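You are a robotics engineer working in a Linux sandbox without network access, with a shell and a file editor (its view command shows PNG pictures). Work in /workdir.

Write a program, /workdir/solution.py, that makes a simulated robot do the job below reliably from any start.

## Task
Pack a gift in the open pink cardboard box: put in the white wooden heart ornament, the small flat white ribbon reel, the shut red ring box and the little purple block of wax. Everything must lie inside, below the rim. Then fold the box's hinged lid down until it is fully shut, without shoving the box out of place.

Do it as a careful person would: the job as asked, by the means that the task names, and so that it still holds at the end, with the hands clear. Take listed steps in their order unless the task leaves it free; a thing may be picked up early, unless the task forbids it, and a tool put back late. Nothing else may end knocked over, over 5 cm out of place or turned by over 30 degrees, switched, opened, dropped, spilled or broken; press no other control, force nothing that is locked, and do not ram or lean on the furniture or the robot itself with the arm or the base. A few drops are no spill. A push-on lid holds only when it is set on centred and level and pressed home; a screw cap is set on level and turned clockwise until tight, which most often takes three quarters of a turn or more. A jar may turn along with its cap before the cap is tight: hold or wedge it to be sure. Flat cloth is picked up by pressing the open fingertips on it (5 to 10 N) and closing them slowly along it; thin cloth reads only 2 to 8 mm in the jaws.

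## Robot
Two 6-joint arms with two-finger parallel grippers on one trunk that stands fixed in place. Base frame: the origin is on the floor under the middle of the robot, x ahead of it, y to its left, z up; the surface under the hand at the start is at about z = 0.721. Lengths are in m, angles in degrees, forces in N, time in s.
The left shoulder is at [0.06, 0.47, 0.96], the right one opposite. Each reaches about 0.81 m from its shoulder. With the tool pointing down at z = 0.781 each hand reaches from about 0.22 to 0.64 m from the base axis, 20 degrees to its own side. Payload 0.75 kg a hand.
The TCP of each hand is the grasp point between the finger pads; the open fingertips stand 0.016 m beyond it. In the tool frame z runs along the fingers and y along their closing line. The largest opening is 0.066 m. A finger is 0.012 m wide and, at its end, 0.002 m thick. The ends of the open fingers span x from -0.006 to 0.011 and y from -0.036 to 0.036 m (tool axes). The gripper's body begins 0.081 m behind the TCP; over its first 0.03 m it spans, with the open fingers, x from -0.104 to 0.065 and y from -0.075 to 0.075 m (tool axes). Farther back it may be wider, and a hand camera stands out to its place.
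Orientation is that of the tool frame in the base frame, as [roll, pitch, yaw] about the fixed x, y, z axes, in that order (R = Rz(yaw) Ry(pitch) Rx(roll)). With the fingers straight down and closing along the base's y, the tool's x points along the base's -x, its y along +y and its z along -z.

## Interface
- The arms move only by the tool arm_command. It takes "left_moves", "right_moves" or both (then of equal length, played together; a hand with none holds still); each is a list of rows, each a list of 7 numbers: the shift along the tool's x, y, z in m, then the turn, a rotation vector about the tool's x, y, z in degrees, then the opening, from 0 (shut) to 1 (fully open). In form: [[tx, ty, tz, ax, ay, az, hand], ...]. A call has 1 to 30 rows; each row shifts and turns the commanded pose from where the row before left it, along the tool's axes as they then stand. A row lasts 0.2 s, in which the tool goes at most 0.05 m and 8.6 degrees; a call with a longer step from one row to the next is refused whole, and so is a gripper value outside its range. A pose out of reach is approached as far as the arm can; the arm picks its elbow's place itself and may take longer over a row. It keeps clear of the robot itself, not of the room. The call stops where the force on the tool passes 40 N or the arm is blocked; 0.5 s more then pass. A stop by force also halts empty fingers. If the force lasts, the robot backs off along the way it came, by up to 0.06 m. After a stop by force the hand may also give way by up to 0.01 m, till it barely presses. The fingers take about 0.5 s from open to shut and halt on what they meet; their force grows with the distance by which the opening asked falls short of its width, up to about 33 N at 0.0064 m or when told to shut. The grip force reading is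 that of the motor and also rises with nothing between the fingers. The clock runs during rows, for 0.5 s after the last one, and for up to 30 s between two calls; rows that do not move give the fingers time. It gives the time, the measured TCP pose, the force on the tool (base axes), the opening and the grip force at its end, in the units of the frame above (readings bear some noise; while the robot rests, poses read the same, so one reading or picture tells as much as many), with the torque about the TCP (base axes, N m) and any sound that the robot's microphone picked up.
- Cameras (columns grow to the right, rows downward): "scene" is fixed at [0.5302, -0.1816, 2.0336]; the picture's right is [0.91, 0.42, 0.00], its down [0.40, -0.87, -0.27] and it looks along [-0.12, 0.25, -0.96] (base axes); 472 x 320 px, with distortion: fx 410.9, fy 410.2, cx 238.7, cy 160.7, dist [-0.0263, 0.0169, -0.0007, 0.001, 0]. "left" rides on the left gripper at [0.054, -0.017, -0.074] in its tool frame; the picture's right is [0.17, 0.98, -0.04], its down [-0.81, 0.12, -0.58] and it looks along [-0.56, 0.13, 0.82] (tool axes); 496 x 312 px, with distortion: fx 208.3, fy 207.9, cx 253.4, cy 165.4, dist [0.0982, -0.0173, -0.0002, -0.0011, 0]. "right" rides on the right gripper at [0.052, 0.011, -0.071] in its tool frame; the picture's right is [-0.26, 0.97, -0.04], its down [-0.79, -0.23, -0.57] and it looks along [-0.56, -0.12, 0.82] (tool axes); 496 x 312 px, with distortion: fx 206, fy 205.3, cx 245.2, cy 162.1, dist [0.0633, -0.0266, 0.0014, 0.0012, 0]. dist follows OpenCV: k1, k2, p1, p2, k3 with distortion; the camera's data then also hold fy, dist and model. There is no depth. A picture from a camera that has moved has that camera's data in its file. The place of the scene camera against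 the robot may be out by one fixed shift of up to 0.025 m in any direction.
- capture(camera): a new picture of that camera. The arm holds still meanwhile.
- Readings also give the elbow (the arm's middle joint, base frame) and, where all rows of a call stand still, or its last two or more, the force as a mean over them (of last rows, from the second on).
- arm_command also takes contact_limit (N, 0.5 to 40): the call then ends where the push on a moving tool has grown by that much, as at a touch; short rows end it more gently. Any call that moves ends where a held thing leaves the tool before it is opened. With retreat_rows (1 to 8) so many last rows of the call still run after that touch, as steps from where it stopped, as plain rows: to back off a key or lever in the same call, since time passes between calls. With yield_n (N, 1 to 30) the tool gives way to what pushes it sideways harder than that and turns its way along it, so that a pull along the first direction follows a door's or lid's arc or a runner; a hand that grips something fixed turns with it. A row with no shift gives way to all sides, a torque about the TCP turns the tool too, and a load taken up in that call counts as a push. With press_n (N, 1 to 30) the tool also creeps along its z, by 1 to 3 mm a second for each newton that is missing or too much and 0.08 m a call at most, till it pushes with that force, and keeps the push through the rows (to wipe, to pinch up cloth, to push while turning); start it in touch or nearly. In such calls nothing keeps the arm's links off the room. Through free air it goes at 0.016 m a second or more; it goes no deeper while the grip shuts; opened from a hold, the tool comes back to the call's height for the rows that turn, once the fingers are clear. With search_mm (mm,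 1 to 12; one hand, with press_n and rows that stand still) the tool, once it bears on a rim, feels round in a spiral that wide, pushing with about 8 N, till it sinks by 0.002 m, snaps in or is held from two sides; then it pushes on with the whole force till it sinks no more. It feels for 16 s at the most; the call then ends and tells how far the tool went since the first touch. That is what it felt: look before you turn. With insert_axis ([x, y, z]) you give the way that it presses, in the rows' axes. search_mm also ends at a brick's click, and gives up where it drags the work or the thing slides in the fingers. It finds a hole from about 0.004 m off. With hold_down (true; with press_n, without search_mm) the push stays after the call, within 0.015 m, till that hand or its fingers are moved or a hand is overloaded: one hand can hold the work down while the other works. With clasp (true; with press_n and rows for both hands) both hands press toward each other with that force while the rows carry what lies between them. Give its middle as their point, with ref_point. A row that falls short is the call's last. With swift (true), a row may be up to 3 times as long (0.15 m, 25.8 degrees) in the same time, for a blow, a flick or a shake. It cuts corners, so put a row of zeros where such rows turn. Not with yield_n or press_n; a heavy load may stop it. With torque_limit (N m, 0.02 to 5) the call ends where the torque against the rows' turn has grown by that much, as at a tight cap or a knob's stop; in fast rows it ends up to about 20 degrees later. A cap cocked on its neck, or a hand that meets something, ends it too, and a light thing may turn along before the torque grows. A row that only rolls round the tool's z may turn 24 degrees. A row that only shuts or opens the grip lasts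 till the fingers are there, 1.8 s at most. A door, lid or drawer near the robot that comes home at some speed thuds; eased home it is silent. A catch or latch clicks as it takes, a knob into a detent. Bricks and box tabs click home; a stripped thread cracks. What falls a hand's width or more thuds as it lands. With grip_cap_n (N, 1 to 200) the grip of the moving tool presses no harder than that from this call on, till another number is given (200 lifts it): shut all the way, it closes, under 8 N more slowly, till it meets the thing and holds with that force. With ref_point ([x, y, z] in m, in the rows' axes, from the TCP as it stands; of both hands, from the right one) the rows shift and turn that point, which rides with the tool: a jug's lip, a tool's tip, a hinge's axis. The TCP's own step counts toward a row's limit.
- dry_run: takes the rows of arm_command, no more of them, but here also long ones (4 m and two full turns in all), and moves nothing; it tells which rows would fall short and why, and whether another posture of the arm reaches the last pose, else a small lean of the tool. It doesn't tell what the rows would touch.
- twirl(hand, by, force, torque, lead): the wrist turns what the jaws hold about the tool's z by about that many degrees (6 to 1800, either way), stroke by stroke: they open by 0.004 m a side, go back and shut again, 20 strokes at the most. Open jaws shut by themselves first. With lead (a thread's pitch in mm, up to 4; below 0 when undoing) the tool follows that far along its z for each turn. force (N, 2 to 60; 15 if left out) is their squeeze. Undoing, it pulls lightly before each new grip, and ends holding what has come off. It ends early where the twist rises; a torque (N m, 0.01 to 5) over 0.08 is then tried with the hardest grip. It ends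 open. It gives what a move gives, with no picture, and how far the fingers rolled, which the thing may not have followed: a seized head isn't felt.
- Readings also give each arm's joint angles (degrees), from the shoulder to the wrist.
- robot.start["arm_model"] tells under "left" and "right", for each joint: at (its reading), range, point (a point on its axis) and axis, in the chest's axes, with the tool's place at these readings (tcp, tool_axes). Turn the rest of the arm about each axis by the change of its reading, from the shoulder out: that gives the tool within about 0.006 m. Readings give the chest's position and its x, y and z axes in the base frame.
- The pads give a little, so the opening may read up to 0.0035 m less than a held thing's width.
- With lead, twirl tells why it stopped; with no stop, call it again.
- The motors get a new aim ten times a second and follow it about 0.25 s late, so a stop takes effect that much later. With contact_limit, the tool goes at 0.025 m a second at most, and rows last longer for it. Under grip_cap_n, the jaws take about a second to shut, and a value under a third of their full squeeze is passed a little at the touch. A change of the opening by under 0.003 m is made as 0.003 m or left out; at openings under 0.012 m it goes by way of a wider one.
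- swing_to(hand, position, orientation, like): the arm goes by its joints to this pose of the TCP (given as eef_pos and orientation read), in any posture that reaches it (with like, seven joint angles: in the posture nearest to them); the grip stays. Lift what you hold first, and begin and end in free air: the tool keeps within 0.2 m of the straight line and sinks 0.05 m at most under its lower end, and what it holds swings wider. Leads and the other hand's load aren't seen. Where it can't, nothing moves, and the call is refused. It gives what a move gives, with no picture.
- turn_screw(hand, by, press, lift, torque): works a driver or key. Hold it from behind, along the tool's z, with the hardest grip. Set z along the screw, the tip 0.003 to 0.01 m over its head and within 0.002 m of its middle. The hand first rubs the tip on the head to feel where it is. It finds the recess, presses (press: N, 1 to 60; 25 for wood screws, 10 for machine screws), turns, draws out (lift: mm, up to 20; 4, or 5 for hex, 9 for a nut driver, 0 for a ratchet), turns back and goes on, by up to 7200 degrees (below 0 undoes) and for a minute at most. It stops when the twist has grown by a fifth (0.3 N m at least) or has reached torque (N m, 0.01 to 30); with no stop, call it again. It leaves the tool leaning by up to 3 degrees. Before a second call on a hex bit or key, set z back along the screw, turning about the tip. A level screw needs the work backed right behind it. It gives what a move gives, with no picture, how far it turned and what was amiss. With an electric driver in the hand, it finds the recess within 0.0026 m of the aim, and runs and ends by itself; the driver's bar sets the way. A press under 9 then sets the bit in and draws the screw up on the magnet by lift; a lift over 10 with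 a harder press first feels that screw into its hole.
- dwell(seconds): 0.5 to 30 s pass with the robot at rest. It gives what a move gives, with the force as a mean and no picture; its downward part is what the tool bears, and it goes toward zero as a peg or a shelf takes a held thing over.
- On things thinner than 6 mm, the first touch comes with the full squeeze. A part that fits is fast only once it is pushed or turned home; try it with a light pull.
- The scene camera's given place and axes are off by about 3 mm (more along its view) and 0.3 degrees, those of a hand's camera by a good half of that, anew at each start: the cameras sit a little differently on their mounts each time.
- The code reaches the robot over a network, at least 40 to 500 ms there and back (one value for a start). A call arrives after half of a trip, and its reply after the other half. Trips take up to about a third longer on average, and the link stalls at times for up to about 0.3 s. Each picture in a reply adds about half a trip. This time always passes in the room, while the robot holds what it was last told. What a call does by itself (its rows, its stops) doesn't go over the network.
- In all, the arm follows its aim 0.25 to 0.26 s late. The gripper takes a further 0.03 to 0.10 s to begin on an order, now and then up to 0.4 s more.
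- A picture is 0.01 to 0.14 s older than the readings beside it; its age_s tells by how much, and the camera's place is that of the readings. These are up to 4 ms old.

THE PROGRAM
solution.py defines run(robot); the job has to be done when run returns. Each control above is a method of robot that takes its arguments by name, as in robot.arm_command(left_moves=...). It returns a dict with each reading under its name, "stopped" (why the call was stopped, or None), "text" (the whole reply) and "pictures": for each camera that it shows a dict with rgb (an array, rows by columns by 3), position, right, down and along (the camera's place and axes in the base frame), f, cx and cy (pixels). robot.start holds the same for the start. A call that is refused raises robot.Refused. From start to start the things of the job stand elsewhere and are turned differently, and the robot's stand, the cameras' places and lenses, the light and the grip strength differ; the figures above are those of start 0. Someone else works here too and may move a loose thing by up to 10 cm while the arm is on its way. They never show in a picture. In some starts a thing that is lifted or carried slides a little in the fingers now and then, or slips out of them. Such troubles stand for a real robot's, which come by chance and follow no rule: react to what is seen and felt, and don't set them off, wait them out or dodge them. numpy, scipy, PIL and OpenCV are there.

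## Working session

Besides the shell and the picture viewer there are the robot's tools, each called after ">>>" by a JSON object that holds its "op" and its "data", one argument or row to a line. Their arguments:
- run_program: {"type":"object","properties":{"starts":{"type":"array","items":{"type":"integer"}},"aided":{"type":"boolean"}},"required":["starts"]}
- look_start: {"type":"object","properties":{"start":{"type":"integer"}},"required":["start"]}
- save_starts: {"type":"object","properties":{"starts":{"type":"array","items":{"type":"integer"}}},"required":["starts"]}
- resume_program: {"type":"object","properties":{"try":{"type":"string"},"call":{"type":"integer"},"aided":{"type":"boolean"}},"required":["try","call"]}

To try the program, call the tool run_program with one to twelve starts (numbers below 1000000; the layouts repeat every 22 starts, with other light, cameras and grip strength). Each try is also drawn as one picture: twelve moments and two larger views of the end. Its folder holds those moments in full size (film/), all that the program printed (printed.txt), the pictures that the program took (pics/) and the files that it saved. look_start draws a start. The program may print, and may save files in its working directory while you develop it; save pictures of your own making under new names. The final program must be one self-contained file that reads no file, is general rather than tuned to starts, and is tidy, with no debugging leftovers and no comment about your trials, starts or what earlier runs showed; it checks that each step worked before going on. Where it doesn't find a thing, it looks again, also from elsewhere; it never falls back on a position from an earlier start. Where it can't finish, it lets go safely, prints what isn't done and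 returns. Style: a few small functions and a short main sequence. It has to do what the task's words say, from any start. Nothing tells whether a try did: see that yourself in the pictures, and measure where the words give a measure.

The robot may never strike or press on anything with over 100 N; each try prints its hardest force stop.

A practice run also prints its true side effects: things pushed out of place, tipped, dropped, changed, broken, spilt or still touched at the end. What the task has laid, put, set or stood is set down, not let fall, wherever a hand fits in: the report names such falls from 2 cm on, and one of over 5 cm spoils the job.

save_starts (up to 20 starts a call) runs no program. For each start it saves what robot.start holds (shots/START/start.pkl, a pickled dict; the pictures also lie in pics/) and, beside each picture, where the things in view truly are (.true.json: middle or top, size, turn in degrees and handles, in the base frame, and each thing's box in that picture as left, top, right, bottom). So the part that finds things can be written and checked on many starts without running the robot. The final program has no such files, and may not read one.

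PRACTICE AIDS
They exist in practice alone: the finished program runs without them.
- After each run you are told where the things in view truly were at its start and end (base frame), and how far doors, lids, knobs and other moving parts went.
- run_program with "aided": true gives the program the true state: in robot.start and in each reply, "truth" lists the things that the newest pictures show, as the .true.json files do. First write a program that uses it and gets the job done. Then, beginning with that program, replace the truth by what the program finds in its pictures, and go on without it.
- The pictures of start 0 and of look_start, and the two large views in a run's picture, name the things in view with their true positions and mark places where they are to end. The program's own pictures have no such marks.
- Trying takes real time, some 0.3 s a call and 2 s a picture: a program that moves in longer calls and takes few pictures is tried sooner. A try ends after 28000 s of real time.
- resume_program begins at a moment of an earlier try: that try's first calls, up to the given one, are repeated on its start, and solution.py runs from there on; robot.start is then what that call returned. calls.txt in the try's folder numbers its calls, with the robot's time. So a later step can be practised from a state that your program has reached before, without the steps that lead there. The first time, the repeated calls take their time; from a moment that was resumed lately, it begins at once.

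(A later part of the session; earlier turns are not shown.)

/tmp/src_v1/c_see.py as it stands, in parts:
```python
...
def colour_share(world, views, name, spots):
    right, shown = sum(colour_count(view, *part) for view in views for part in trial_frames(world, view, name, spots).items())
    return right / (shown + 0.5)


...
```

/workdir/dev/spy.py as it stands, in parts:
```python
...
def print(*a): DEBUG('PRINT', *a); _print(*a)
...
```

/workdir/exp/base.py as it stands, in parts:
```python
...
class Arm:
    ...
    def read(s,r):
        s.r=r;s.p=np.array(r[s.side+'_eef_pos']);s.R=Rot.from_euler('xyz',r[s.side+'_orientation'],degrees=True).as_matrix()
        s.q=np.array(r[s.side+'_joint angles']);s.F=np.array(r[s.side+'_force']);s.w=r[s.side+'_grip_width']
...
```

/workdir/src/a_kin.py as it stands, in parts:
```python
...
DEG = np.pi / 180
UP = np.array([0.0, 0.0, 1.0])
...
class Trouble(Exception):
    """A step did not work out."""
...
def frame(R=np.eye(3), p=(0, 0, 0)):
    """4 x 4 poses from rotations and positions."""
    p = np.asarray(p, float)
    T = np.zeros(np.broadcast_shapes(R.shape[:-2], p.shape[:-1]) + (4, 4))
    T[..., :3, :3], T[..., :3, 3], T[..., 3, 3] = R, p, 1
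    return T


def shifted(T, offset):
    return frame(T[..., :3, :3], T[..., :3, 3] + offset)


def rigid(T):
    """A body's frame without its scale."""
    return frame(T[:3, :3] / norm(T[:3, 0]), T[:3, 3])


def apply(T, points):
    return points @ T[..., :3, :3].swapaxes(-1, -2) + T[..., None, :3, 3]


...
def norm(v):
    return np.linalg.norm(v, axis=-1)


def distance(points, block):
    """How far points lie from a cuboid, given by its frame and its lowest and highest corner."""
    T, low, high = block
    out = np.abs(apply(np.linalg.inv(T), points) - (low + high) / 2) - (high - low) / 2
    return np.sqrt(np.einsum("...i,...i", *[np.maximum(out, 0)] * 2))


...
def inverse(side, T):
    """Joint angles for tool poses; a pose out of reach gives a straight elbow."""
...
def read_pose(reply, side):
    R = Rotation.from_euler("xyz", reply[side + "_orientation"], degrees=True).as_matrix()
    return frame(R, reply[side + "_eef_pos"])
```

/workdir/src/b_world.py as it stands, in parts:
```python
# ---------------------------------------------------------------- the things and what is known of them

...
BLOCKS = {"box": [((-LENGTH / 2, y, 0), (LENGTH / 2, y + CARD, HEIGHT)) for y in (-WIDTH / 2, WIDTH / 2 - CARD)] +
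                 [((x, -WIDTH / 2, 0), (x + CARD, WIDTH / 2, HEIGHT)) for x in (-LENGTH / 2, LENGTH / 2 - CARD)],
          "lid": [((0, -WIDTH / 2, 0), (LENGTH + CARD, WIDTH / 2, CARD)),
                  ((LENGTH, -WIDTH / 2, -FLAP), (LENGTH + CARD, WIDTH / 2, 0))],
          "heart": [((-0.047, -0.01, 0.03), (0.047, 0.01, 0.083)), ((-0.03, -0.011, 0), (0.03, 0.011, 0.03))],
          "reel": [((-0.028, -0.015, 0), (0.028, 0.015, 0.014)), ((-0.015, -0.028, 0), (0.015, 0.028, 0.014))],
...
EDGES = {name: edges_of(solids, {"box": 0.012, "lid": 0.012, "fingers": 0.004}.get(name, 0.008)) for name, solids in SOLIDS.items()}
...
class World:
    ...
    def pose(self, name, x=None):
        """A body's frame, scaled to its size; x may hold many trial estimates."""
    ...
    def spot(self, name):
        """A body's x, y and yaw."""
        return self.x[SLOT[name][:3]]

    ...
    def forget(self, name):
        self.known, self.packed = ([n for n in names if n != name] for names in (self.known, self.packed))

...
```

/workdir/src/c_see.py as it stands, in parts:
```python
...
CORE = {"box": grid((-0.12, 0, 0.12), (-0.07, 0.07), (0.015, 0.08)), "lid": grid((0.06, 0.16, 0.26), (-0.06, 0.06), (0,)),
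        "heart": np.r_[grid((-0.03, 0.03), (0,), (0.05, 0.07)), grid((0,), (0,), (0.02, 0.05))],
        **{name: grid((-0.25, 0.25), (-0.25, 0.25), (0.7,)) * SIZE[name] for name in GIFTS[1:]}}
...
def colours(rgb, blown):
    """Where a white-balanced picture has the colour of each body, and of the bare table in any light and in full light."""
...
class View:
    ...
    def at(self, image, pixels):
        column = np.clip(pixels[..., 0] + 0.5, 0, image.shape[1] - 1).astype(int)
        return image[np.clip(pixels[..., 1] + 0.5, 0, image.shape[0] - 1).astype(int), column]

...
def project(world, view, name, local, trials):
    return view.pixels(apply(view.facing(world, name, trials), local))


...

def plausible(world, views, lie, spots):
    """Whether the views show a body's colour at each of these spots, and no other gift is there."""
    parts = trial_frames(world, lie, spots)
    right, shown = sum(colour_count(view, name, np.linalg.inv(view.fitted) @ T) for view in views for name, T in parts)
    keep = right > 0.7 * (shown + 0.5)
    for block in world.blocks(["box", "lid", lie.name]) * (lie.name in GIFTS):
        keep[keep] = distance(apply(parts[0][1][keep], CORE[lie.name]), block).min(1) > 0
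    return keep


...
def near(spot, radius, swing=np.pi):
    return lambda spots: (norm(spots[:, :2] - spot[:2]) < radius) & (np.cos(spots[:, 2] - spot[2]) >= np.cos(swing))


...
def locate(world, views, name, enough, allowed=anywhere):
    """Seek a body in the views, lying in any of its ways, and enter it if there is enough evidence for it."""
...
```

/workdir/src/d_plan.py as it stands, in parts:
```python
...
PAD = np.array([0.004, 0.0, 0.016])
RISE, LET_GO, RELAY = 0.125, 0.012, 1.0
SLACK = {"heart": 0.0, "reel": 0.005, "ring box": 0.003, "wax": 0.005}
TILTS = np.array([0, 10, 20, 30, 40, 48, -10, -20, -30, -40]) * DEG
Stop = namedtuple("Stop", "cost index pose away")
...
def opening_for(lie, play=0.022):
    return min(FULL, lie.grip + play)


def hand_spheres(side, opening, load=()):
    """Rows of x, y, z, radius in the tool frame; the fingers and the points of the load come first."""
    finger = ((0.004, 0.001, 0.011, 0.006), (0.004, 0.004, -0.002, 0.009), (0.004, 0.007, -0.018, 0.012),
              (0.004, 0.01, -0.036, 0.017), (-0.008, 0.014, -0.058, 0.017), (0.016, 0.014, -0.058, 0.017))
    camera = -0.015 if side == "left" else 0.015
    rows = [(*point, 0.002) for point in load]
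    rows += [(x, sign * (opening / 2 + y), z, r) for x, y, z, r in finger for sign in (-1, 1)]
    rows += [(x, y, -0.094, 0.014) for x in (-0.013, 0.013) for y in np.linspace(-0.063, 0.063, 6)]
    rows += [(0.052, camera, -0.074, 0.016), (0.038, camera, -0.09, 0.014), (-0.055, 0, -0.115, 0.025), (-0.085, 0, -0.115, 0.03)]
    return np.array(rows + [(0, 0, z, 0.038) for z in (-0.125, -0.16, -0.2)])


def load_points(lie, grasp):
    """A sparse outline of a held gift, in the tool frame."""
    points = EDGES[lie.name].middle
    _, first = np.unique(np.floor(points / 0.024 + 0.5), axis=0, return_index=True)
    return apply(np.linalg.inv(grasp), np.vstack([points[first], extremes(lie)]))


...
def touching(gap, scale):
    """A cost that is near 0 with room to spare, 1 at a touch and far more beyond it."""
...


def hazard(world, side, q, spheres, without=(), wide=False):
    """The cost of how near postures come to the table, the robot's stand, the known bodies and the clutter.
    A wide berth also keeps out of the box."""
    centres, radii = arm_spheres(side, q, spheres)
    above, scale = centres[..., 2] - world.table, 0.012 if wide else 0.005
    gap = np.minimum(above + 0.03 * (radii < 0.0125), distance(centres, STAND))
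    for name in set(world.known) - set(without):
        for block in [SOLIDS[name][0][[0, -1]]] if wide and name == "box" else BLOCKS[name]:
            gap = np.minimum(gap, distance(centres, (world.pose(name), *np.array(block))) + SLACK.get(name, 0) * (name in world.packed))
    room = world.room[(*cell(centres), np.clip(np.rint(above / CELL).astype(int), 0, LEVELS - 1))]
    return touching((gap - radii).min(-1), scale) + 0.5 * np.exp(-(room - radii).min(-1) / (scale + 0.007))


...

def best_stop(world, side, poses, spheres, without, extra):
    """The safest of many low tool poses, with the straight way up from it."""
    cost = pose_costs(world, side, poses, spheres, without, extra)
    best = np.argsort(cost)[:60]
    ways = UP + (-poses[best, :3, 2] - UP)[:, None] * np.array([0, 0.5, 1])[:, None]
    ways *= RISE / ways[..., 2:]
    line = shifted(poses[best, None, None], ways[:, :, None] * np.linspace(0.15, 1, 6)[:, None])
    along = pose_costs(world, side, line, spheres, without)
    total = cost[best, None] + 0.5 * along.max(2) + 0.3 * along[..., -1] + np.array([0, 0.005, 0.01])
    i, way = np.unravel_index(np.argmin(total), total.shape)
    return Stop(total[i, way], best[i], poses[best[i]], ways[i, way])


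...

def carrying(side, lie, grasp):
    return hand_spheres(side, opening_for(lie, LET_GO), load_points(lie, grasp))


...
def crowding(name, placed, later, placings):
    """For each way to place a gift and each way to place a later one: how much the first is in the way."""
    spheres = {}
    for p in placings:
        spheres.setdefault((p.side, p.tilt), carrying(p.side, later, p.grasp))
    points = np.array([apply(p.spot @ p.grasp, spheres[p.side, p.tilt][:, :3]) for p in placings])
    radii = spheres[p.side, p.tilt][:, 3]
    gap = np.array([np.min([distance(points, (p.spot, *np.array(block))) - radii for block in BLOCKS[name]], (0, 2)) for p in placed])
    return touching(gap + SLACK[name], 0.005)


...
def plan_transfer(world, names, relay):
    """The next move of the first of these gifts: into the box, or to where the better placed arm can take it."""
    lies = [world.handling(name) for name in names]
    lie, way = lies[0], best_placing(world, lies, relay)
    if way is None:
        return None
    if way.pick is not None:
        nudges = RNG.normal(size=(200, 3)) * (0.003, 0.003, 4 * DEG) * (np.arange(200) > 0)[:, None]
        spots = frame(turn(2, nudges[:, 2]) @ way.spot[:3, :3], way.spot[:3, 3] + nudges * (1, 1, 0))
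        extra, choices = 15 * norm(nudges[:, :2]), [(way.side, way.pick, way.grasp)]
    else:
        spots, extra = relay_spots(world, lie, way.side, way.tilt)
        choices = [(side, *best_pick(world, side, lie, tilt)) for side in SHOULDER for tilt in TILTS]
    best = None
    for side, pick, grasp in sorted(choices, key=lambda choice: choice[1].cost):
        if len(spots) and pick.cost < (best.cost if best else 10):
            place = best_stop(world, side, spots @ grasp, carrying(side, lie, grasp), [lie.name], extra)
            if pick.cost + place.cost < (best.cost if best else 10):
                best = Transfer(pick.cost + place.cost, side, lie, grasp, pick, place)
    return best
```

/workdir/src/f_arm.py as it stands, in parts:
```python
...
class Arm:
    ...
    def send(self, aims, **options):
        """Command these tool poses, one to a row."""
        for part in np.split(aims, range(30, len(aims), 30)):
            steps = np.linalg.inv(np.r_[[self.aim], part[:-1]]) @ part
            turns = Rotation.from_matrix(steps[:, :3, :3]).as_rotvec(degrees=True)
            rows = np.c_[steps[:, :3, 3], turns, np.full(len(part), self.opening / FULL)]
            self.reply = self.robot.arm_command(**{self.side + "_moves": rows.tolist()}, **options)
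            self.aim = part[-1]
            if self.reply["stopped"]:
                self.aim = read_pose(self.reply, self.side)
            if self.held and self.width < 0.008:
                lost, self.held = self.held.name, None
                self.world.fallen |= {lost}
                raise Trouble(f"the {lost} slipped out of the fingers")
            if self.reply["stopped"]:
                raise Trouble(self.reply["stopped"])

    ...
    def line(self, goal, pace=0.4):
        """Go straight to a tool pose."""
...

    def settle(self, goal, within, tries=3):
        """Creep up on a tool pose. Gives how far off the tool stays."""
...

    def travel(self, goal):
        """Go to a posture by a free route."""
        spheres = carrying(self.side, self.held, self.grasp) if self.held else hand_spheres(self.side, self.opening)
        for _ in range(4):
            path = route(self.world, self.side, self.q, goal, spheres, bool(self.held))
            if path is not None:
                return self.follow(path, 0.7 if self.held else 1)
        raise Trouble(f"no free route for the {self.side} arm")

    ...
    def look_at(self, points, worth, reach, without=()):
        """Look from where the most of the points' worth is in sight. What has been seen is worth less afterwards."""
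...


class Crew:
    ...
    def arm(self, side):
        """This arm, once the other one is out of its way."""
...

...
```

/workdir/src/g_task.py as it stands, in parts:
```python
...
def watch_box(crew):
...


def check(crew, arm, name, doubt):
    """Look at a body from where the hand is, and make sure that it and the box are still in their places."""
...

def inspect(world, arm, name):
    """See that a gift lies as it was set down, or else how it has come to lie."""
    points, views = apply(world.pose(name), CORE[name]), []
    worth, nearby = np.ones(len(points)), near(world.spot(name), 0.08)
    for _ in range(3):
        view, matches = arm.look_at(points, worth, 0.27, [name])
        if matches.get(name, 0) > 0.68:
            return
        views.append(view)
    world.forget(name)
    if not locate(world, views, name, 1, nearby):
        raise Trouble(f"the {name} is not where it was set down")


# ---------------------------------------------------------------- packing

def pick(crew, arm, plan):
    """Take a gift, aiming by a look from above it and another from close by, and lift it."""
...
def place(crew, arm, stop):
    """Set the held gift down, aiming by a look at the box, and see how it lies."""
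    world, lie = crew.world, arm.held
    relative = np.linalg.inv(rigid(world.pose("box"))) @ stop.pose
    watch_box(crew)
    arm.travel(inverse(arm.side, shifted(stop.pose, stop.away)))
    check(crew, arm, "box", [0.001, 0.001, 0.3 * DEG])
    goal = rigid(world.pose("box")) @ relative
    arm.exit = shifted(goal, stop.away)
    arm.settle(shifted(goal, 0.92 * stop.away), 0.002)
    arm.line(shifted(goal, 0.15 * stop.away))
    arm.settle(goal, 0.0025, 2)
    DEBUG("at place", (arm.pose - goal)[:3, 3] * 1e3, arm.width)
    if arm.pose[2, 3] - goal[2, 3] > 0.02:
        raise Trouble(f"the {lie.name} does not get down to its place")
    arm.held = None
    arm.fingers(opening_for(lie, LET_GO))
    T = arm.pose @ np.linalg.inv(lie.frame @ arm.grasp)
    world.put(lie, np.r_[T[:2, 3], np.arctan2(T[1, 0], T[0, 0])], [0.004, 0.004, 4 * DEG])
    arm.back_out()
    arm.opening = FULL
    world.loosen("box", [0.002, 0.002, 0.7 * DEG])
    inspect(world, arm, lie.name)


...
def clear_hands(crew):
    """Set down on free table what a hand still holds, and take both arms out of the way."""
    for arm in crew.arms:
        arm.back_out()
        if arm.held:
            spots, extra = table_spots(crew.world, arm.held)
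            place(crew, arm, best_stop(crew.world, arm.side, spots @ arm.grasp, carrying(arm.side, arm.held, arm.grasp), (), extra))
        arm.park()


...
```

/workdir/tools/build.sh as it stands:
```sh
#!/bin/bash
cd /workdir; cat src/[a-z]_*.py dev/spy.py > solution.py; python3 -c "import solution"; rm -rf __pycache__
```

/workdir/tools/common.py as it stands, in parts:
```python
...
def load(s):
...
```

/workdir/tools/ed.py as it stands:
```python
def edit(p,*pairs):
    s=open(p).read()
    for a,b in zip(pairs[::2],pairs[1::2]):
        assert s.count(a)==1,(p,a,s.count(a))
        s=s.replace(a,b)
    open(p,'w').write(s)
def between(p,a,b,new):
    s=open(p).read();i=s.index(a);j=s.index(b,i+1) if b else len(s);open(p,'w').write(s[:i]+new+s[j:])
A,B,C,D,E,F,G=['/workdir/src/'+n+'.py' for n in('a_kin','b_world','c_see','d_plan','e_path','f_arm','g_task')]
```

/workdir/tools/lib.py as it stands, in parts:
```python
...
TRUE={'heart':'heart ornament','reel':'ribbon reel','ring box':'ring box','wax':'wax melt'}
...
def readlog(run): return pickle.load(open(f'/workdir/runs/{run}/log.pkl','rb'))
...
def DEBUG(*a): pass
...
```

```bash
cd /workdir && export OMP_NUM_THREADS=1; cat > tools/inhand.py <<'E'
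exec(open('/workdir/tools/lib.py').read())
# where the held thing truly is in the (read) tool frame, per call
for run in sys.argv[1:]:
    log=readlog(run);held=None;line=''
    for i,(name,kw,r) in enumerate(log):
        if name!='arm_command': continue
        side='left' if 'left_moves' in kw else 'right';P=read_pose(r,side);w=r[side+'_grip_width']
        if kw[side+'_moves'][-1][6]==0 and w>.008:
            ts=[t for t in r.get('truth',[]) if t['name'] in TRUE.values()]
            t=min(ts,key=lambda t:norm(t['centre']-P[:3,3]),default=None)
            if t is None or norm(t['centre']-P[:3,3])>.08: continue
            d=(np.linalg.inv(P)@np.r_[t['centre'],1])[:3]*1e3
            if held is None: held=d;last=d*0;line=f"{run[4:]} {i} {t['name'][:5]} F{r[side+'_grasp_force']:.0f} {d.round()}"
            if norm(d-held-last)>4: last=d-held;line+=f" [{i}]{last.round()}t{t['tilt']:.0f}"
        elif held is not None: print(line+(' LOST' if w<.008 or r['stopped'] else ''));held=None
E
python3 tools/inhand.py 016_start0 015_start6 016_start1 016_start8 016_start15 | sed 's/\. */ /g'
```

```text
start0 52 heart F33 [ 7 5 20 ] [53][19 -0 30 ]t1 [55][24 -5 30 ]t0 [61][29 -6 24 ]t7 [62][25 -6 20 ]t5 [65][20 -1 21 ]t3 [73][16 0 18 ]t1 [105][16 -0 9 ]t5 [106][12 -1 3 ]t0
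start0 145 heart F33 [ 9 3 16 ] [148][ 6 -3 5 ]t5
start0 202 ribbo F12 [ 4 -3 14 ] [205][-2 4 -0 ]t2
start0 230 ring  F19 [ 9 -3 16 ] LOST
start0 266 ring  F20 [ 3 -2 17 ] LOST
start6 64 heart F33 [ 8 -3 17 ]
start6 162 heart F33 [ 5 2 17 ]
start6 186 ribbo F13 [ 5 1 10 ]
start6 210 ring  F19 [ 8 1 16 ] [211][10 0 13 ]t2 LOST
start1 30 heart F33 [14 8 21 ] [33][ -4 1 -11 ]t4
start1 54 heart F33 [ -6 -14 23 ] [55][-2 5 0 ]t0 [57][ 1 8 -3 ]t0
start1 105 ribbo F12 [ 4 9 11 ] [108][ 0 1 -5 ]t1
start1 131 ribbo F16 [ 6 17 22 ] [132][ 3 -3 -0 ]t1 [134][-2 -7 -8 ]t0
start1 155 ring  F19 [ 7 10 12 ] [158][-3 -3 1 ]t0
start1 181 ring  F19 [ 9 15 24 ] [182][ 3 -4 -0 ]t0 [184][ 1 -5 -8 ]t0
start1 207 wax m F13 [  5 -12 16 ] [208][-3 3 -0 ]t1 [210][ 3 13 -5 ]t12 [211][-1 8 -9 ]t2
start8 30 heart F28 [21 -5 15 ] [31][2 3 3 ]t0 [33][-10 4 -0 ]t0
start8 57 ribbo F14 [8 3 8 ] [63][-4 1 -1 ]t0
start8 82 ring  F22 [ 2 4 19 ]
start8 131 ring  F21 [13 4 13 ] [132][ 7 1 18 ]t5 [134][-1 1 18 ]t4
start8 160 wax m F13 [ 0 -7 7 ] [161][-3 3 1 ]t0 [163][1 2 2 ]t7
start15 31 heart F33 [-6 -0 20 ] [34][-2 -5 -6 ]t10 [35][ 4 -7 -6 ]t2
start15 58 ribbo F13 [-1 1 13 ] [61][ 7 -7 -3 ]t1
start15 82 ring  F19 [15 7 9 ] [85][-10 0 3 ]t1
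start15 108 wax m F13 [ 2 -8 10 ] [111][ 4 3 -1 ]t0
```

```bash
cd /workdir && export OMP_NUM_THREADS=1; cat > /tmp/e3.py <<'E'
exec(open('/workdir/tools/ed.py').read())
edit(D,'''            gap = np.minimum(gap, distance(centres, (world.pose(name), *np.array(block))) + SLACK.get(name, 0) * (name in world.packed))
''','''            gap = np.minimum(gap, distance(centres, (world.pose(name), *np.array(block))) + slack(name, radii) * (name in world.packed))
''',
'''def hazard(''','''def slack(name, radii):
    """How far the hand's spheres may nudge a packed gift; the points of its load may not."""
    return {"reel": 0.005, "ring box": 0.003, "wax": 0.005}.get(name, 0) * (radii > POINT)


def hazard(''',
'''RISE, LET_GO, RELAY = 0.125, 0.012, 1.0
SLACK = {"heart": 0.0, "reel": 0.005, "ring box": 0.003, "wax": 0.005}
''','''RISE, LET_GO, POINT, RELAY = 0.125, 0.012, 0.0005, 1.0
''',
'(*point, 0.002)','(*point, POINT)',
'''distance(points, (p.spot, *np.array(block))) - radii for block in BLOCKS[name]], (0, 2)) for p in placed])
    return touching(gap + SLACK[name], 0.005)''','''distance(points, (p.spot, *np.array(block))) - radii for block in BLOCKS[name]], (0, 2)) for p in placed])
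    return touching(gap, 0.005)''',
'''    radii = spheres[p.side, p.tilt][:, 3]
''','''    radii = spheres[p.side, p.tilt][:, 3] - slack(name, spheres[p.side, p.tilt][:, 3])
''',
'''def best_stop(world, side, poses, spheres, without, extra):
    """The safest of many low tool poses, with the straight way up from it."""''','''def best_stop(world, side, poses, spheres, without, extra, lift=0.0):
    """The safest of many low tool poses, with the straight way up from it that follows a first lift."""''',
'''ways[:, :, None] * np.linspace(0.15, 1, 6)[:, None])''','''lift * UP + ways[:, :, None] * np.linspace(0.15, 1, 6)[:, None])''',
'''carrying(side, lie, grasp), [lie.name], extra)
            if pick.cost''','''carrying(side, lie, grasp), [lie.name], extra, sag(lie))
            if pick.cost''',
'''def carrying(side, lie, grasp):
    return hand_spheres(side, opening_for(lie, LET_GO), load_points(lie, grasp))
''','''def sag(lie):
    """How far a gift may slide down in the fingers and still be held."""
    return lie.height - lie.level


def carrying(side, lie, grasp, slid=0.0):
    return hand_spheres(side, opening_for(lie, LET_GO), load_points(lie, shifted(grasp, slid * lie.frame[2, :3])))
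''')
edit(F,'''carrying(self.side, self.held, self.grasp) if self.held''','''carrying(self.side, self.held, self.grasp, sag(self.held)) if self.held''',
'''            if self.held and self.width < 0.008:''','''            if self.held and (self.width < 0.008 or "left the tool" in str(self.reply["stopped"])):''',
'''    def travel(self, goal):''','''    def lower(self, goal, height):
        """Sink from this height over a tool pose toward it in short steps, until something bears the hand."""
        for rest in np.linspace(height, 0, int(height / 0.012) + 2)[1:]:
            self.line(shifted(goal, rest * UP), 0.25)
            DEBUG("lower", rest * 1e3, (self.pose - goal)[:3, 3] * 1e3, self.reply[self.side + "_force"])
            if self.pose[2, 3] - goal[2, 3] > rest + 0.007:
                return

    def travel(self, goal):''')
between(G,'def inspect','# ------------------------------------------------','''def inspect(world, arm, name):
    """See that a gift lies as it was set down, or else how it has come to lie. A small one may lean on another in the box."""
    points, views = apply(world.pose(name), CORE[name]), []
    worth = np.ones(len(points))
    for _ in range(3):
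        view, matches = arm.look_at(points, worth, 0.27, [name])
        if matches.get(name, 0) > 0.68:
            return
        views.append(view)
    if locate(world, views, name, 1, near(world.spot(name), 0.08)):
        return
    if name == "heart" or name not in world.packed or max(colour_share(world, view, name) for view in views) < 0.25:
        world.forget(name)
        raise Trouble(f"the {name} is not where it was set down")


''')
edit(C,'''def plausible(''','''def colour_share(world, view, name):
    """The share of a body's place in a view that has its colour."""
    return view.at(view.colours[name] * view.open, project(world, view, name, EDGES[name].middle, world.x)).mean()


def plausible(''')
between(G,'    world, lie = crew.world, arm.held\n    relative','    arm.held = None','''    world, lie = crew.world, arm.held
    relative, lift = np.linalg.inv(rigid(world.pose("box"))) @ stop.pose, sag(lie) * UP
    watch_box(crew)
    arm.travel(inverse(arm.side, shifted(stop.pose, lift + stop.away)))
    check(crew, arm, "box", [0.001, 0.001, 0.3 * DEG])
    goal = rigid(world.pose("box")) @ relative
    arm.exit = shifted(goal, lift + stop.away)
    arm.settle(shifted(goal, lift + 0.92 * stop.away), 0.002)
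    arm.line(shifted(goal, lift + 0.05 * stop.away))
    arm.lower(goal, sag(lie) + 0.05 * RISE)
    DEBUG("at place", (arm.pose - goal)[:3, 3] * 1e3, arm.width)
    if arm.pose[2, 3] - goal[2, 3] > sag(lie) + 0.016:
        raise Trouble(f"the {lie.name} does not get down to its place")
''')
edit(G,'''carrying(arm.side, arm.held, arm.grasp), (), extra))''','''carrying(arm.side, arm.held, arm.grasp), (), extra, sag(arm.held)))''')
E
python3 /tmp/e3.py && bash tools/build.sh; cat tools/fake.py
```

```text
"""Offline stand-in: python3 tools/fake.py START [move=NAME:CALL:dx:dy:dyaw] [slip=NAME:LIE:ROWS] [lie=NAME:K] ..."""
import sys,os,glob,time
sys.path.insert(0,'/workdir/tools')
from common import load,layout
for f in sorted(glob.glob('/workdir/src/[a-z]_*.py'))+['/workdir/dev/spy.py']: exec(compile(open(f).read(),f,'exec'))
TRUE={'heart':'heart ornament','reel':'ribbon reel','ring box':'ring box','wax':'wax melt'}
COL={'heart':(1.1,1.1,1.08),'reel':(1.12,1.12,1.12),'ring box':(.9,.15,.2),'wax':(.5,.3,.7),'box':(1.15,.66,.78),'lid':(1.15,.66,.78)}
def hull(c):
    e=np.unique(ConvexHull(c).equations.round(6),axis=0);return e.astype(np.float32),c.mean(0),norm(c-c.mean(0)).max()
HULL={n:[hull(c) for c in SOLIDS[n]] for n in GIFTS+('lid',)}
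HULL['box']=[hull(cuboid(*b)) for b in BLOCKS['box']+[((-LENGTH/2,-WIDTH/2,0),(LENGTH/2,WIDTH/2,CARD))]]
class Fake:
    class Refused(Exception): pass
    def __init__(s,n,args):
        s.start=load(n);th=layout(n);s.rng=np.random.default_rng(n);b=th['shoe box'];l=th['shoe box lid'];s.table=b['foot_top_z'][0];s.lid=l['now']*DEG
        f=np.array(b['centre'])-l['pivot'];yaw=(b['yaw']+90)*DEG
        if np.cos(yaw)*f[0]+np.sin(yaw)*f[1]<0: yaw+=np.pi
        s.T={'box':frame(turn(2,yaw),[*b['centre'][:2],s.table])}
        for k,t in TRUE.items(): s.T[k]=frame(turn(2,th[t]['yaw']*DEG),[*th[t]['centre'][:2],s.table])
        s.clutter=[(frame(turn(2,t['yaw']*DEG),t['centre']),hull(cuboid(-np.array(t['size'])/2-1e-3,np.array(t['size'])/2))) for k,t in th.items() if 'size' in t and k not in list(TRUE.values())+['shoe box'] and t['foot_top_z'][0]>s.table-.01 and t['centre'][0]<1]
        p=s.start['pictures']['scene'];v=View(p,white_point(p['rgb']),'scene');w=World();w.x[0]=s.table;w.x[1]=s.lid;w.put(LIES['box'][0],np.r_[b['centre'][:2],yaw],[.01]*3);map_table(w,[v]);s.w=w
        s.off={k:s.rng.normal(size=6)*DOUBT[k+' mean']*.8 for k in SHOULDER};s.q={k:inverse(k,read_pose(s.start,k)) for k in SHOULDER}
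        s.aim={k:forward(k,s.q[k]-LAG.mean(0)*leverage(k,s.q[k])) for k in SHOULDER};s.width={k:FULL for k in SHOULDER};s.held=None;s.t=0;s.calls=0;s.rows=0
        s.mount={k:np.linalg.inv(read_pose(s.start,k))@camera_pose(s.start['pictures'][k]) for k in SHOULDER};s.rays={}
        s.args=[(a.split('=')[0],a.split('=')[1].replace('_',' ').split(':')) for a in args if '=' in a]
        for k,a in s.args:
            if k=='lie': s.T[a[0]]=s.T[a[0]]@LIES[a[0]][int(a[1])].frame
    def tcp(s,k): return forward(k,s.q[k]+s.off[k])
    def inside(s,n): return (abs((np.linalg.inv(s.T['box'])@s.T[n])[:2,3])<(LENGTH/2,WIDTH/2)).all()
    def rest(s,n,lie=None):
        lie=lie or max(LIES[n],key=lambda l:l.frame[2,:3]@s.T[n][2,:3]);T=s.T[n]@np.linalg.inv(lie.frame);c=apply(s.T[n],CORE[n]).mean(0)
        s.T[n]=frame(turn(2,np.arctan2(T[1,0],T[0,0])),[0,0,s.table+CARD*s.inside(n)])@lie.frame;s.T[n][:2,3]+=(c-apply(s.T[n],CORE[n]).mean(0))[:2];s.held=None
    def arm_command(s,left_moves=None,right_moves=None,**kw):
        k='left' if left_moves else 'right';stopped=None;text='';s.calls+=1
        for key,a in s.args:
            if key=='move' and int(a[1])==s.calls:
                p=s.T[a[0]][:3,3];M=frame(turn(2,float(a[4])*DEG),p+[float(a[2]),float(a[3]),0])@frame(p=-p)
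                for n in [a[0]]+[g for g in GIFTS if a[0]=='box' and s.inside(g) and not(s.held and s.held[0]==g)]: s.T[n]=M@s.T[n]
        for row in left_moves or right_moves:
            if norm(np.array(row[:3]))>.05 or norm(np.array(row[3:6]))>8.6 or not 0<=row[6]<=1: raise s.Refused('long row')
        for row in left_moves or right_moves:
            s.t+=.2;s.aim[k]=s.aim[k]@frame(Rotation.from_rotvec(row[3:6],degrees=True).as_matrix(),row[:3]);c=inverse(k,s.aim[k]);lv=leverage(k,c)
            s.q[k]=np.clip(s.q[k],c+LAG[1]*lv*.9,c+LAG[0]*lv*1.1);T=s.tcp(k);want=row[6]*FULL
            if s.held and s.held[1]==k:
                n=s.held[0];s.T[n]=T@s.held[2];s.rows+=1
                slip=[a for key,a in s.args if key=='slip' and a[0]==n and int(a[2])==s.rows]
                if slip: s.rest(n,LIES[n][int(slip[0][1])]);slip[0][0]='';s.width[k]=0;stopped='the held thing left the tool';break
                if want>s.width[k]: s.rest(n);s.width[k]=want
            else:
                for n in GIFTS if want==0 and s.width[k]>0 else ():
                    ys=np.arange(-.04,.04,.0005);P=apply(np.linalg.inv(s.T[n])@T,np.c_[ys*0+.004,ys,ys*0+.011]);m=np.any([(P@e[:,:3].T+e[:,3]).max(1)<0 for e,_,_ in HULL[n]],0)
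                    if m.any(): want=np.ptp(ys[m]);s.held=n,k,frame(p=(0,-ys[m].mean(),0))@np.linalg.inv(T)@s.T[n];s.rows=0
                s.width[k]=want
            p=apply(np.linalg.inv(s.T['box'])@T,TIP[None])[0]-HINGE;r=np.hypot(p[0],p[2]);a=np.arctan2(p[2],p[0])-.009/r
            if s.width[k]==0 and abs(p[1])<.09 and r<.29 and s.lid-.2<a<s.lid:
                if a<.005<s.lid: text+='heard: click'
                s.lid=a*(a>=.005)
        if stopped: s.aim[k]=forward(k,s.q[k])
        s.t+=1;out={'stopped':stopped,'text':text,'t':s.t}
        for k in SHOULDER:
            T=forward(k,s.q[k]);out.update({k+'_eef_pos':T[:3,3].tolist(),k+'_orientation':Rotation.from_matrix(T[:3,:3]).as_euler('xyz',degrees=True).tolist(),k+'_grip_width':s.width[k],k+'_force':[0,0,0],k+'_grasp_force':0})
        return out
    def capture(s,camera):
        p=dict(s.start['pictures'][camera]);H,W=p['rgb'].shape[:2];C=camera_pose(p);s.T['lid']=s.T['box']@frame(turn(1,-s.lid),HINGE)
        things=[(s.T[n],h,COL[n]) for n in s.T for h in HULL[n]]+[(T,h,(.2,.4,.35)) for T,h in s.clutter]
        if camera!='scene':
            G=forward(camera,s.q[camera])@s.mount[camera];p.update(position=G[:3,3],right=G[:3,0],down=G[:3,1],along=G[:3,2]);C=s.tcp(camera)@s.mount[camera]
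            for c in SOLIDS['fingers']: things.append((s.tcp(camera),hull(np.r_[c,2*c[4:]-c[:4]]-np.sign(c[0,1])*np.array([0,(FULL-s.width[camera])/2,0])),(.1,.1,.1)))
        else:
            for k in SHOULDER:
                c,r=arm_spheres(k,s.q[k],hand_spheres(k,FULL));things+=[(np.eye(4),hull((c[i][:,None]+cuboid([-.02]*3,[.02]*3)).reshape(-1,3)),(.1,.1,.1)) for i in(slice(12,31),slice(30,37))]
        if camera not in s.rays:
            u=cv2.undistortPoints(grid(range(H),range(W))[:,None,::-1].copy(),np.array([[p['f'],0,p['cx']],[0,p['fy'],p['cy']],[0,0,1]]),np.array(p['dist']))[:,0];u=np.c_[u,np.ones(H*W)];s.rays[camera]=u/norm(u)[:,None]
        d=s.rays[camera]@C[:3,:3].T;eye=C[:3,3];z=(s.table-eye[2])/np.minimum(d[:,2],-1e-3);g=eye+d*z[:,None]
        img=np.where(((s.w.inland(g)>0)&(g[:,0]>.18))[:,None],1,np.array([.2,.25,.25]))
        for n in GIFTS: img*=1-.3*np.exp(-((g-apply(s.T[n],CORE[n]).mean(0)*(1,1,0)-UP*s.table)**2).sum(1)/SIZE[n][0]**2)[:,None]
        for T,(e,c,r),col in things:
            v=apply(T,c[None])[0]-eye;i=np.flatnonzero(d@v>np.sqrt(v@v-r*r)) if norm(v)>r else np.arange(len(d))
            N=np.float32(e[:,:3]@T[:3,:3].T);rate=N@np.float32(d[i]).T+1e-9;t=np.float32(-(N@(eye-T[:3,3])+e[:,3]))[:,None]/rate
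            tin=np.where(rate<0,t,-9);a=tin.max(0);hit=(a>0)&(a<np.where(rate>0,t,9).min(0))&(a<z[i]);i=i[hit];z[i]=a[hit];img[i]=np.outer(.72+N[tin[:,hit].argmax(0)]@(.12,.08,.28),col)
        img=cv2.GaussianBlur(img.reshape(H,W,3),(0,0),.8)*190+s.rng.normal(0,2,(H,W,3));p['rgb']=np.clip(img,0,255).astype(np.uint8);s.t+=.4
        return {'pictures':{camera:p}}
n=int(sys.argv[1]);tag=([a for a in sys.argv[2:] if '=' not in a]+[''])[0];d=f'/workdir/runs/fake{tag}_start{n}';os.makedirs(d,exist_ok=True);os.chdir(d)
r=Fake(n,sys.argv[2:]);run(r)
_print(sys.argv[1:],'in',[f'{g}:{r.T[g][2,2]:.1f}' for g in GIFTS if r.inside(g)],f'lid {r.lid/DEG:.0f} t {r.t:.0f} cpu {time.process_time():.0f}','plans',[' '.join(l.split()[2:]) for l in NOTES if ' plan ' in l and float(l.split()[-2])+float(l.split()[-3])>.9])
```

```bash
cd /workdir && export OMP_NUM_THREADS=1; (for s in 1 15; do python3 tools/fake.py $s; done) & (for s in 11 20; do python3 tools/fake.py $s; done); wait
```

```text
['11'] in ['heart:1.0', 'reel:1.0', 'ring box:1.0', 'wax:1.0'] lid -0 t 533 cpu 83 plans ['heart right 1.31 0.33 48', 'ring box left 0.0585 0.9 20']
['1'] in ['heart:1.0', 'reel:1.0', 'ring box:1.0', 'wax:1.0'] lid -0 t 511 cpu 87 plans ['reel left 0.17 0.958 40', 'wax left 0.0682 1.07 20']
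['15'] in ['heart:1.0', 'reel:1.0', 'ring box:1.0', 'wax:1.0'] lid -0 t 345 cpu 84 plans []
['20'] in ['heart:1.0', 'reel:1.0', 'ring box:1.0', 'wax:1.0'] lid -0 t 366 cpu 88 plans []
```

>>> {"op": "run_program", "data": {
  "starts": [0,6,15,20,16,9],
  "aided": true
}}

```text
start 0: the program ran to its end; ended at 473 s after 178 calls; force stops 0; side effects: none; picture: runs/017_start0/film.png
truly, at the start (base frame, m): heart ornament middle [0.322, -0.046, 0.763], turned -33.0 degrees; shoe box middle [0.645, 0.192, 0.769], turned 164.0 degrees; ribbon reel middle [0.294, 0.062, 0.728], turned 72.0 degrees; ring box middle [0.426, 0.257, 0.731], turned 92.0 degrees; wax melt middle [0.308, 0.285, 0.728], turned -173.0 degrees; shoe box lid middle [0.599, 0.032, 0.967], turned to 98.0 degrees (shut 0.0, open 105.0); punch lever middle [0.34, -0.246, 0.919], turned to -0.0 degrees (shut 0.0, open 35.0); punch ram middle [0.339, -0.197, 0.81], slid to -0.0 (shut 0.0, open 0.016)
truly, at the end (base frame, m): shoe box middle [0.645, 0.192, 0.769], turned 164.0 degrees; shoe box lid middle [0.647, 0.199, 0.818], turned to -0.0 degrees (shut 0.0, open 105.0); punch lever middle [0.34, -0.246, 0.919], turned to -0.0 degrees (shut 0.0, open 35.0)
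truly, parts that move: shoe box lid turns from 0 (shut) to 105 (open) degrees: 98 at the start, -0 to 98 on the way, -0 at the end; punch lever turns from 0 (shut) to 35 (open) degrees: -0 at the start, -0 to -0 on the way, -0 at the end; punch ram slides from 0 (shut) to 16 (open) mm: -0 at the start, -0 to -0 on the way, -0 at the end; ring box lid turns from 0 (shut) to 105 (open) degrees: -0 at the start, -0 to -0 on the way, -0 at the end; label printer lid turns from 0 (shut) to 105 (open) degrees: -0 at the start, -0 to -0 on the way, -0 at the end; counting money box lid turns from 0 (shut) to 105 (open) degrees: -0 at the start, -0 to -0 on the way, -0 at the end; label printer power button slides from 0 (shut) to 3 (open) mm: -0 at the start, -0 to -0 on the way, -0 at the end; label printer print button slides from 0 (shut) to 3 (open) mm: -0 at the start, -0 to -0 on the way, -0 at the end

start 6: the program ran to its end; ended at 1233 s after 406 calls; force stops 0; side effects: wood heart on the floor; picture: runs/017_start6/film.png
truly, at the start (base frame, m): heart ornament middle [0.696, -0.197, 0.768], turned -151.0 degrees; shoe box middle [0.606, 0.147, 0.774], turned 164.0 degrees; ribbon reel middle [0.41, 0.03, 0.734], turned 61.0 degrees; ring box middle [0.434, -0.058, 0.737], turned 177.0 degrees; wax melt middle [0.592, -0.168, 0.734], turned 46.0 degrees; shoe box lid middle [0.56, -0.013, 0.973], turned to 97.7 degrees (shut 0.0, open 105.0)
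truly, at the end (base frame, m): heart ornament middle [0.29, -0.237, 0.017], turned -159.0 degrees; shoe box middle [0.606, 0.147, 0.774], turned 164.0 degrees; ribbon reel middle [0.64, 0.212, 0.738], turned 143.0 degrees; ring box middle [0.622, 0.056, 0.741], turned 135.0 degrees; wax melt middle [0.638, 0.124, 0.738], turned 134.0 degrees; shoe box lid middle [0.56, -0.013, 0.973], turned to 97.7 degrees (shut 0.0, open 105.0)
truly, parts that move: shoe box lid turns from 0 (shut) to 105 (open) degrees: 97.7 at the start, 97.7 to 97.7 on the way, 97.7 at the end; ring box lid turns from 0 (shut) to 105 (open) degrees: -0 at the start, -0 to -0 on the way, 0 at the end; punch lever turns from 0 (shut) to 35 (open) degrees: -0 at the start, -0 to -0 on the way, -0 at the end; punch ram slides from 0 (shut) to 16 (open) mm: -0 at the start, -0 to -0 on the way, -0 at the end; label printer lid turns from 0 (shut) to 105 (open) degrees: -0 at the start, -0 to -0 on the way, -0 at the end; counting money box lid turns from 0 (shut) to 105 (open) degrees: -0 at the start, -0 to -0 on the way, -0 at the end; left armrest turns from 0 (shut) to 90 (open) degrees: -0 at the start, -0 to -0 on the way, -0 at the end; label printer print button slides from 0 (shut) to 3 (open) mm: -0 at the start, -0 to -0 on the way, -0 at the end
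Trouble: the heart slipped out of the fingers
Trouble: the heart is not where it was
Trouble: not packed: heart
Trouble: the heart is not where it was
Trouble: not packed: heart
Trouble: the heart is not where it was
Trouble: the heart is not where it was
Trouble: not packed: heart
Not done: the lid is open, and these are not known to be packed: heart

start 15: the program ran to its end; ended at 529 s after 213 calls; force stops 0; side effects: none; picture: runs/017_start15/film.png
truly, at the start (base frame, m): heart ornament middle [0.424, -0.272, 0.753], turned -171.0 degrees; shoe box middle [0.61, -0.064, 0.76], turned 18.0 degrees; ribbon reel middle [0.373, -0.183, 0.719], turned -101.0 degrees; ring box middle [0.364, -0.09, 0.722], turned 63.0 degrees; wax melt middle [0.357, 0.058, 0.719], turned -178.0 degrees; shoe box lid middle [0.554, 0.105, 0.956], turned to 102.2 degrees (shut 0.0, open 105.0); punch lever middle [0.349, -0.501, 0.91], turned to -0.0 degrees (shut 0.0, open 35.0)
truly, at the end (base frame, m): heart ornament middle [0.583, -0.025, 0.757], turned -162.0 degrees; shoe box middle [0.611, -0.064, 0.76], turned 19.0 degrees; ribbon reel middle [0.608, -0.107, 0.723], turned 25.0 degrees; shoe box lid middle [0.613, -0.07, 0.809], turned to -0.0 degrees (shut 0.0, open 105.0); punch lever middle [0.349, -0.501, 0.91], turned to -0.0 degrees (shut 0.0, open 35.0); punch ram middle [0.353, -0.453, 0.8], slid to -0.0 (shut 0.0, open 0.016)
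truly, parts that move: shoe box lid turns from 0 (shut) to 105 (open) degrees: 102.2 at the start, -0 to 102.2 on the way, -0 at the end; punch lever turns from 0 (shut) to 35 (open) degrees: -0 at the start, -0 to -0 on the way, -0 at the end; punch ram slides from 0 (shut) to 16 (open) mm: -0 at the start, -0 to -0 on the way, -0 at the end; ring box lid turns from 0 (shut) to 105 (open) degrees: -0 at the start, -0 to -0 on the way, -0 at the end; label printer lid turns from 0 (shut) to 105 (open) degrees: -0 at the start, -0 to -0 on the way, -0 at the end; counting money box lid turns from 0 (shut) to 105 (open) degrees: -0 at the start, -0 to -0 on the way, -0 at the end; cordless clothes steamer power slides from 0 (shut) to 14 (open) mm: 0 at the start, 0 to 0 on the way, 0 at the end; bobble remover power slides from 0 (shut) to 14 (open) mm: 0 at the start, 0 to 0 on the way, 0 at the end
Trouble: the fingers missed the heart

start 20: the program ran to its end; ended at 812 s after 296 calls; force stops 0; side effects: none; picture: runs/017_start20/film.png
truly, at the start (base frame, m): heart ornament middle [0.328, -0.323, 0.758], turned 64.0 degrees; shoe box middle [0.572, 0.026, 0.764], turned -19.0 degrees; ribbon reel middle [0.344, -0.2, 0.723], turned 17.0 degrees; ring box middle [0.336, 0.091, 0.726], turned -21.0 degrees; wax melt middle [0.321, -0.052, 0.723], turned 52.0 degrees; shoe box lid middle [0.626, 0.183, 0.963], turned to 97.5 degrees (shut 0.0, open 105.0); punch lever middle [0.399, -0.516, 0.914], turned to -0.0 degrees (shut 0.0, open 35.0)
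truly, at the end (base frame, m): heart ornament middle [0.591, -0.017, 0.762], turned -143.0 degrees; shoe box middle [0.572, 0.026, 0.764], turned -19.0 degrees; ribbon reel middle [0.344, -0.2, 0.723], turned 17.0 degrees; ring box middle [0.622, 0.062, 0.73], turned 70.0 degrees; wax melt middle [0.558, 0.091, 0.727], turned 159.0 degrees; shoe box lid middle [0.626, 0.183, 0.963], turned to 97.5 degrees (shut 0.0, open 105.0); punch lever middle [0.399, -0.516, 0.914], turned to -0.0 degrees (shut 0.0, open 35.0); punch ram middle [0.388, -0.469, 0.805], slid to -0.0 (shut 0.0, open 0.016)
truly, parts that move: shoe box lid turns from 0 (shut) to 105 (open) degrees: 97.5 at the start, 97.5 to 97.5 on the way, 97.5 at the end; punch lever turns from 0 (shut) to 35 (open) degrees: -0 at the start, -0 to -0 on the way, -0 at the end; punch ram slides from 0 (shut) to 16 (open) mm: -0 at the start, -0 to -0 on the way, -0 at the end; ring box lid turns from 0 (shut) to 105 (open) degrees: -0 at the start, -0 to -0 on the way, -0 at the end; label printer lid turns from 0 (shut) to 105 (open) degrees: -0 at the start, -0 to -0 on the way, -0 at the end; counting money box lid turns from 0 (shut) to 105 (open) degrees: -0 at the start, -0 to -0 on the way, -0 at the end; label printer print button slides from 0 (shut) to 3 (open) mm: -0 at the start, -0 to -0 on the way, -0 at the end; bobble remover power slides from 0 (shut) to 14 (open) mm: -0 at the start, -0 to -0 on the way, -0 at the end
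Trouble: not packed: reel
Trouble: not packed: reel
Trouble: not packed: reel
Trouble: not packed: reel
Trouble: not packed: reel
Trouble: not packed: reel
Trouble: not packed: reel
Trouble: not packed: reel
Not done: the lid is open, and these are not known to be packed: reel

start 16: the program ran to its end; ended at 521 s after 194 calls; force stops 0; side effects: none; picture: runs/017_start16/film.png
truly, at the start (base frame, m): heart ornament middle [0.639, -0.25, 0.758], turned -106.0 degrees; shoe box middle [0.531, 0.068, 0.765], turned -44.0 degrees; ribbon reel middle [0.617, -0.102, 0.724], turned -141.0 degrees; ring box middle [0.441, -0.133, 0.727], turned -73.0 degrees; wax melt middle [0.372, -0.044, 0.724], turned -70.0 degrees; shoe box lid middle [0.66, 0.201, 0.959], turned to 105.0 degrees (shut 0.0, open 105.0)
truly, at the end (base frame, m): shoe box middle [0.532, 0.065, 0.765], turned -44.0 degrees; shoe box lid middle [0.527, 0.06, 0.814], turned to -0.0 degrees (shut 0.0, open 105.0)
truly, parts that move: shoe box lid turns from 0 (shut) to 105 (open) degrees: 105 at the start, -0 to 105 on the way, -0 at the end; ring box lid turns from 0 (shut) to 105 (open) degrees: -0 at the start, -0 to -0 on the way, -0 at the end; label printer lid turns from 0 (shut) to 105 (open) degrees: -0 at the start, -0 to -0 on the way, -0 at the end; punch lever turns from 0 (shut) to 35 (open) degrees: -0 at the start, -0 to -0 on the way, -0 at the end; punch ram slides from 0 (shut) to 16 (open) mm: -0 at the start, -0 to -0 on the way, -0 at the end; counting money box lid turns from 0 (shut) to 105 (open) degrees: -0 at the start, -0 to -0 on the way, -0 at the end; label printer print button slides from 0 (shut) to 3 (open) mm: -0 at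 the start, -0 to -0 on the way, -0 at the end; bobble remover power slides from 0 (shut) to 14 (open) mm: -0 at the start, -0 to -0 on the way, -0 at the end
Trouble: not packed: heart

start 9: the program ran to its end; ended at 517 s after 219 calls; force stops 0; side effects: none; picture: runs/017_start9/film.png
truly, at the start (base frame, m): heart ornament middle [0.466, -0.068, 0.762], turned -173.0 degrees; shoe box middle [0.643, 0.187, 0.768], turned -31.0 degrees; ribbon reel middle [0.304, 0.055, 0.727], turned 147.0 degrees; wax melt middle [0.312, 0.265, 0.727], turned -37.0 degrees; shoe box lid middle [0.732, 0.338, 0.965], turned to 101.4 degrees (shut 0.0, open 105.0); punch lever middle [0.326, -0.272, 0.918], turned to -0.0 degrees (shut 0.0, open 35.0)
truly, at the end (base frame, m): shoe box middle [0.644, 0.186, 0.768], turned -30.0 degrees; shoe box lid middle [0.641, 0.18, 0.817], turned to -0.0 degrees (shut 0.0, open 105.0); punch lever middle [0.326, -0.272, 0.918], turned to -0.0 degrees (shut 0.0, open 35.0)
truly, parts that move: shoe box lid turns from 0 (shut) to 105 (open) degrees: 101.4 at the start, -0 to 101.4 on the way, -0 at the end; punch lever turns from 0 (shut) to 35 (open) degrees: -0 at the start, -0 to -0 on the way, -0 at the end; ring box lid turns from 0 (shut) to 105 (open) degrees: -0 at the start, -0 to -0 on the way, -0 at the end; label printer lid turns from 0 (shut) to 105 (open) degrees: -0 at the start, -0 to -0 on the way, -0 at the end; punch ram slides from 0 (shut) to 16 (open) mm: -0 at the start, -0 to -0 on the way, -0 at the end; counting money box lid turns from 0 (shut) to 105 (open) degrees: -0 at the start, -0 to -0 on the way, -0 at the end; bobble remover power slides from 0 (shut) to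 14 (open) mm: -0 at the start, -0 to -0 on the way, -0 at the end; label printer print button slides from 0 (shut) to 3 (open) mm: -0 at the start, -0 to -0 on the way, -0 at the end
Trouble: the heart slipped out of the fingers
```

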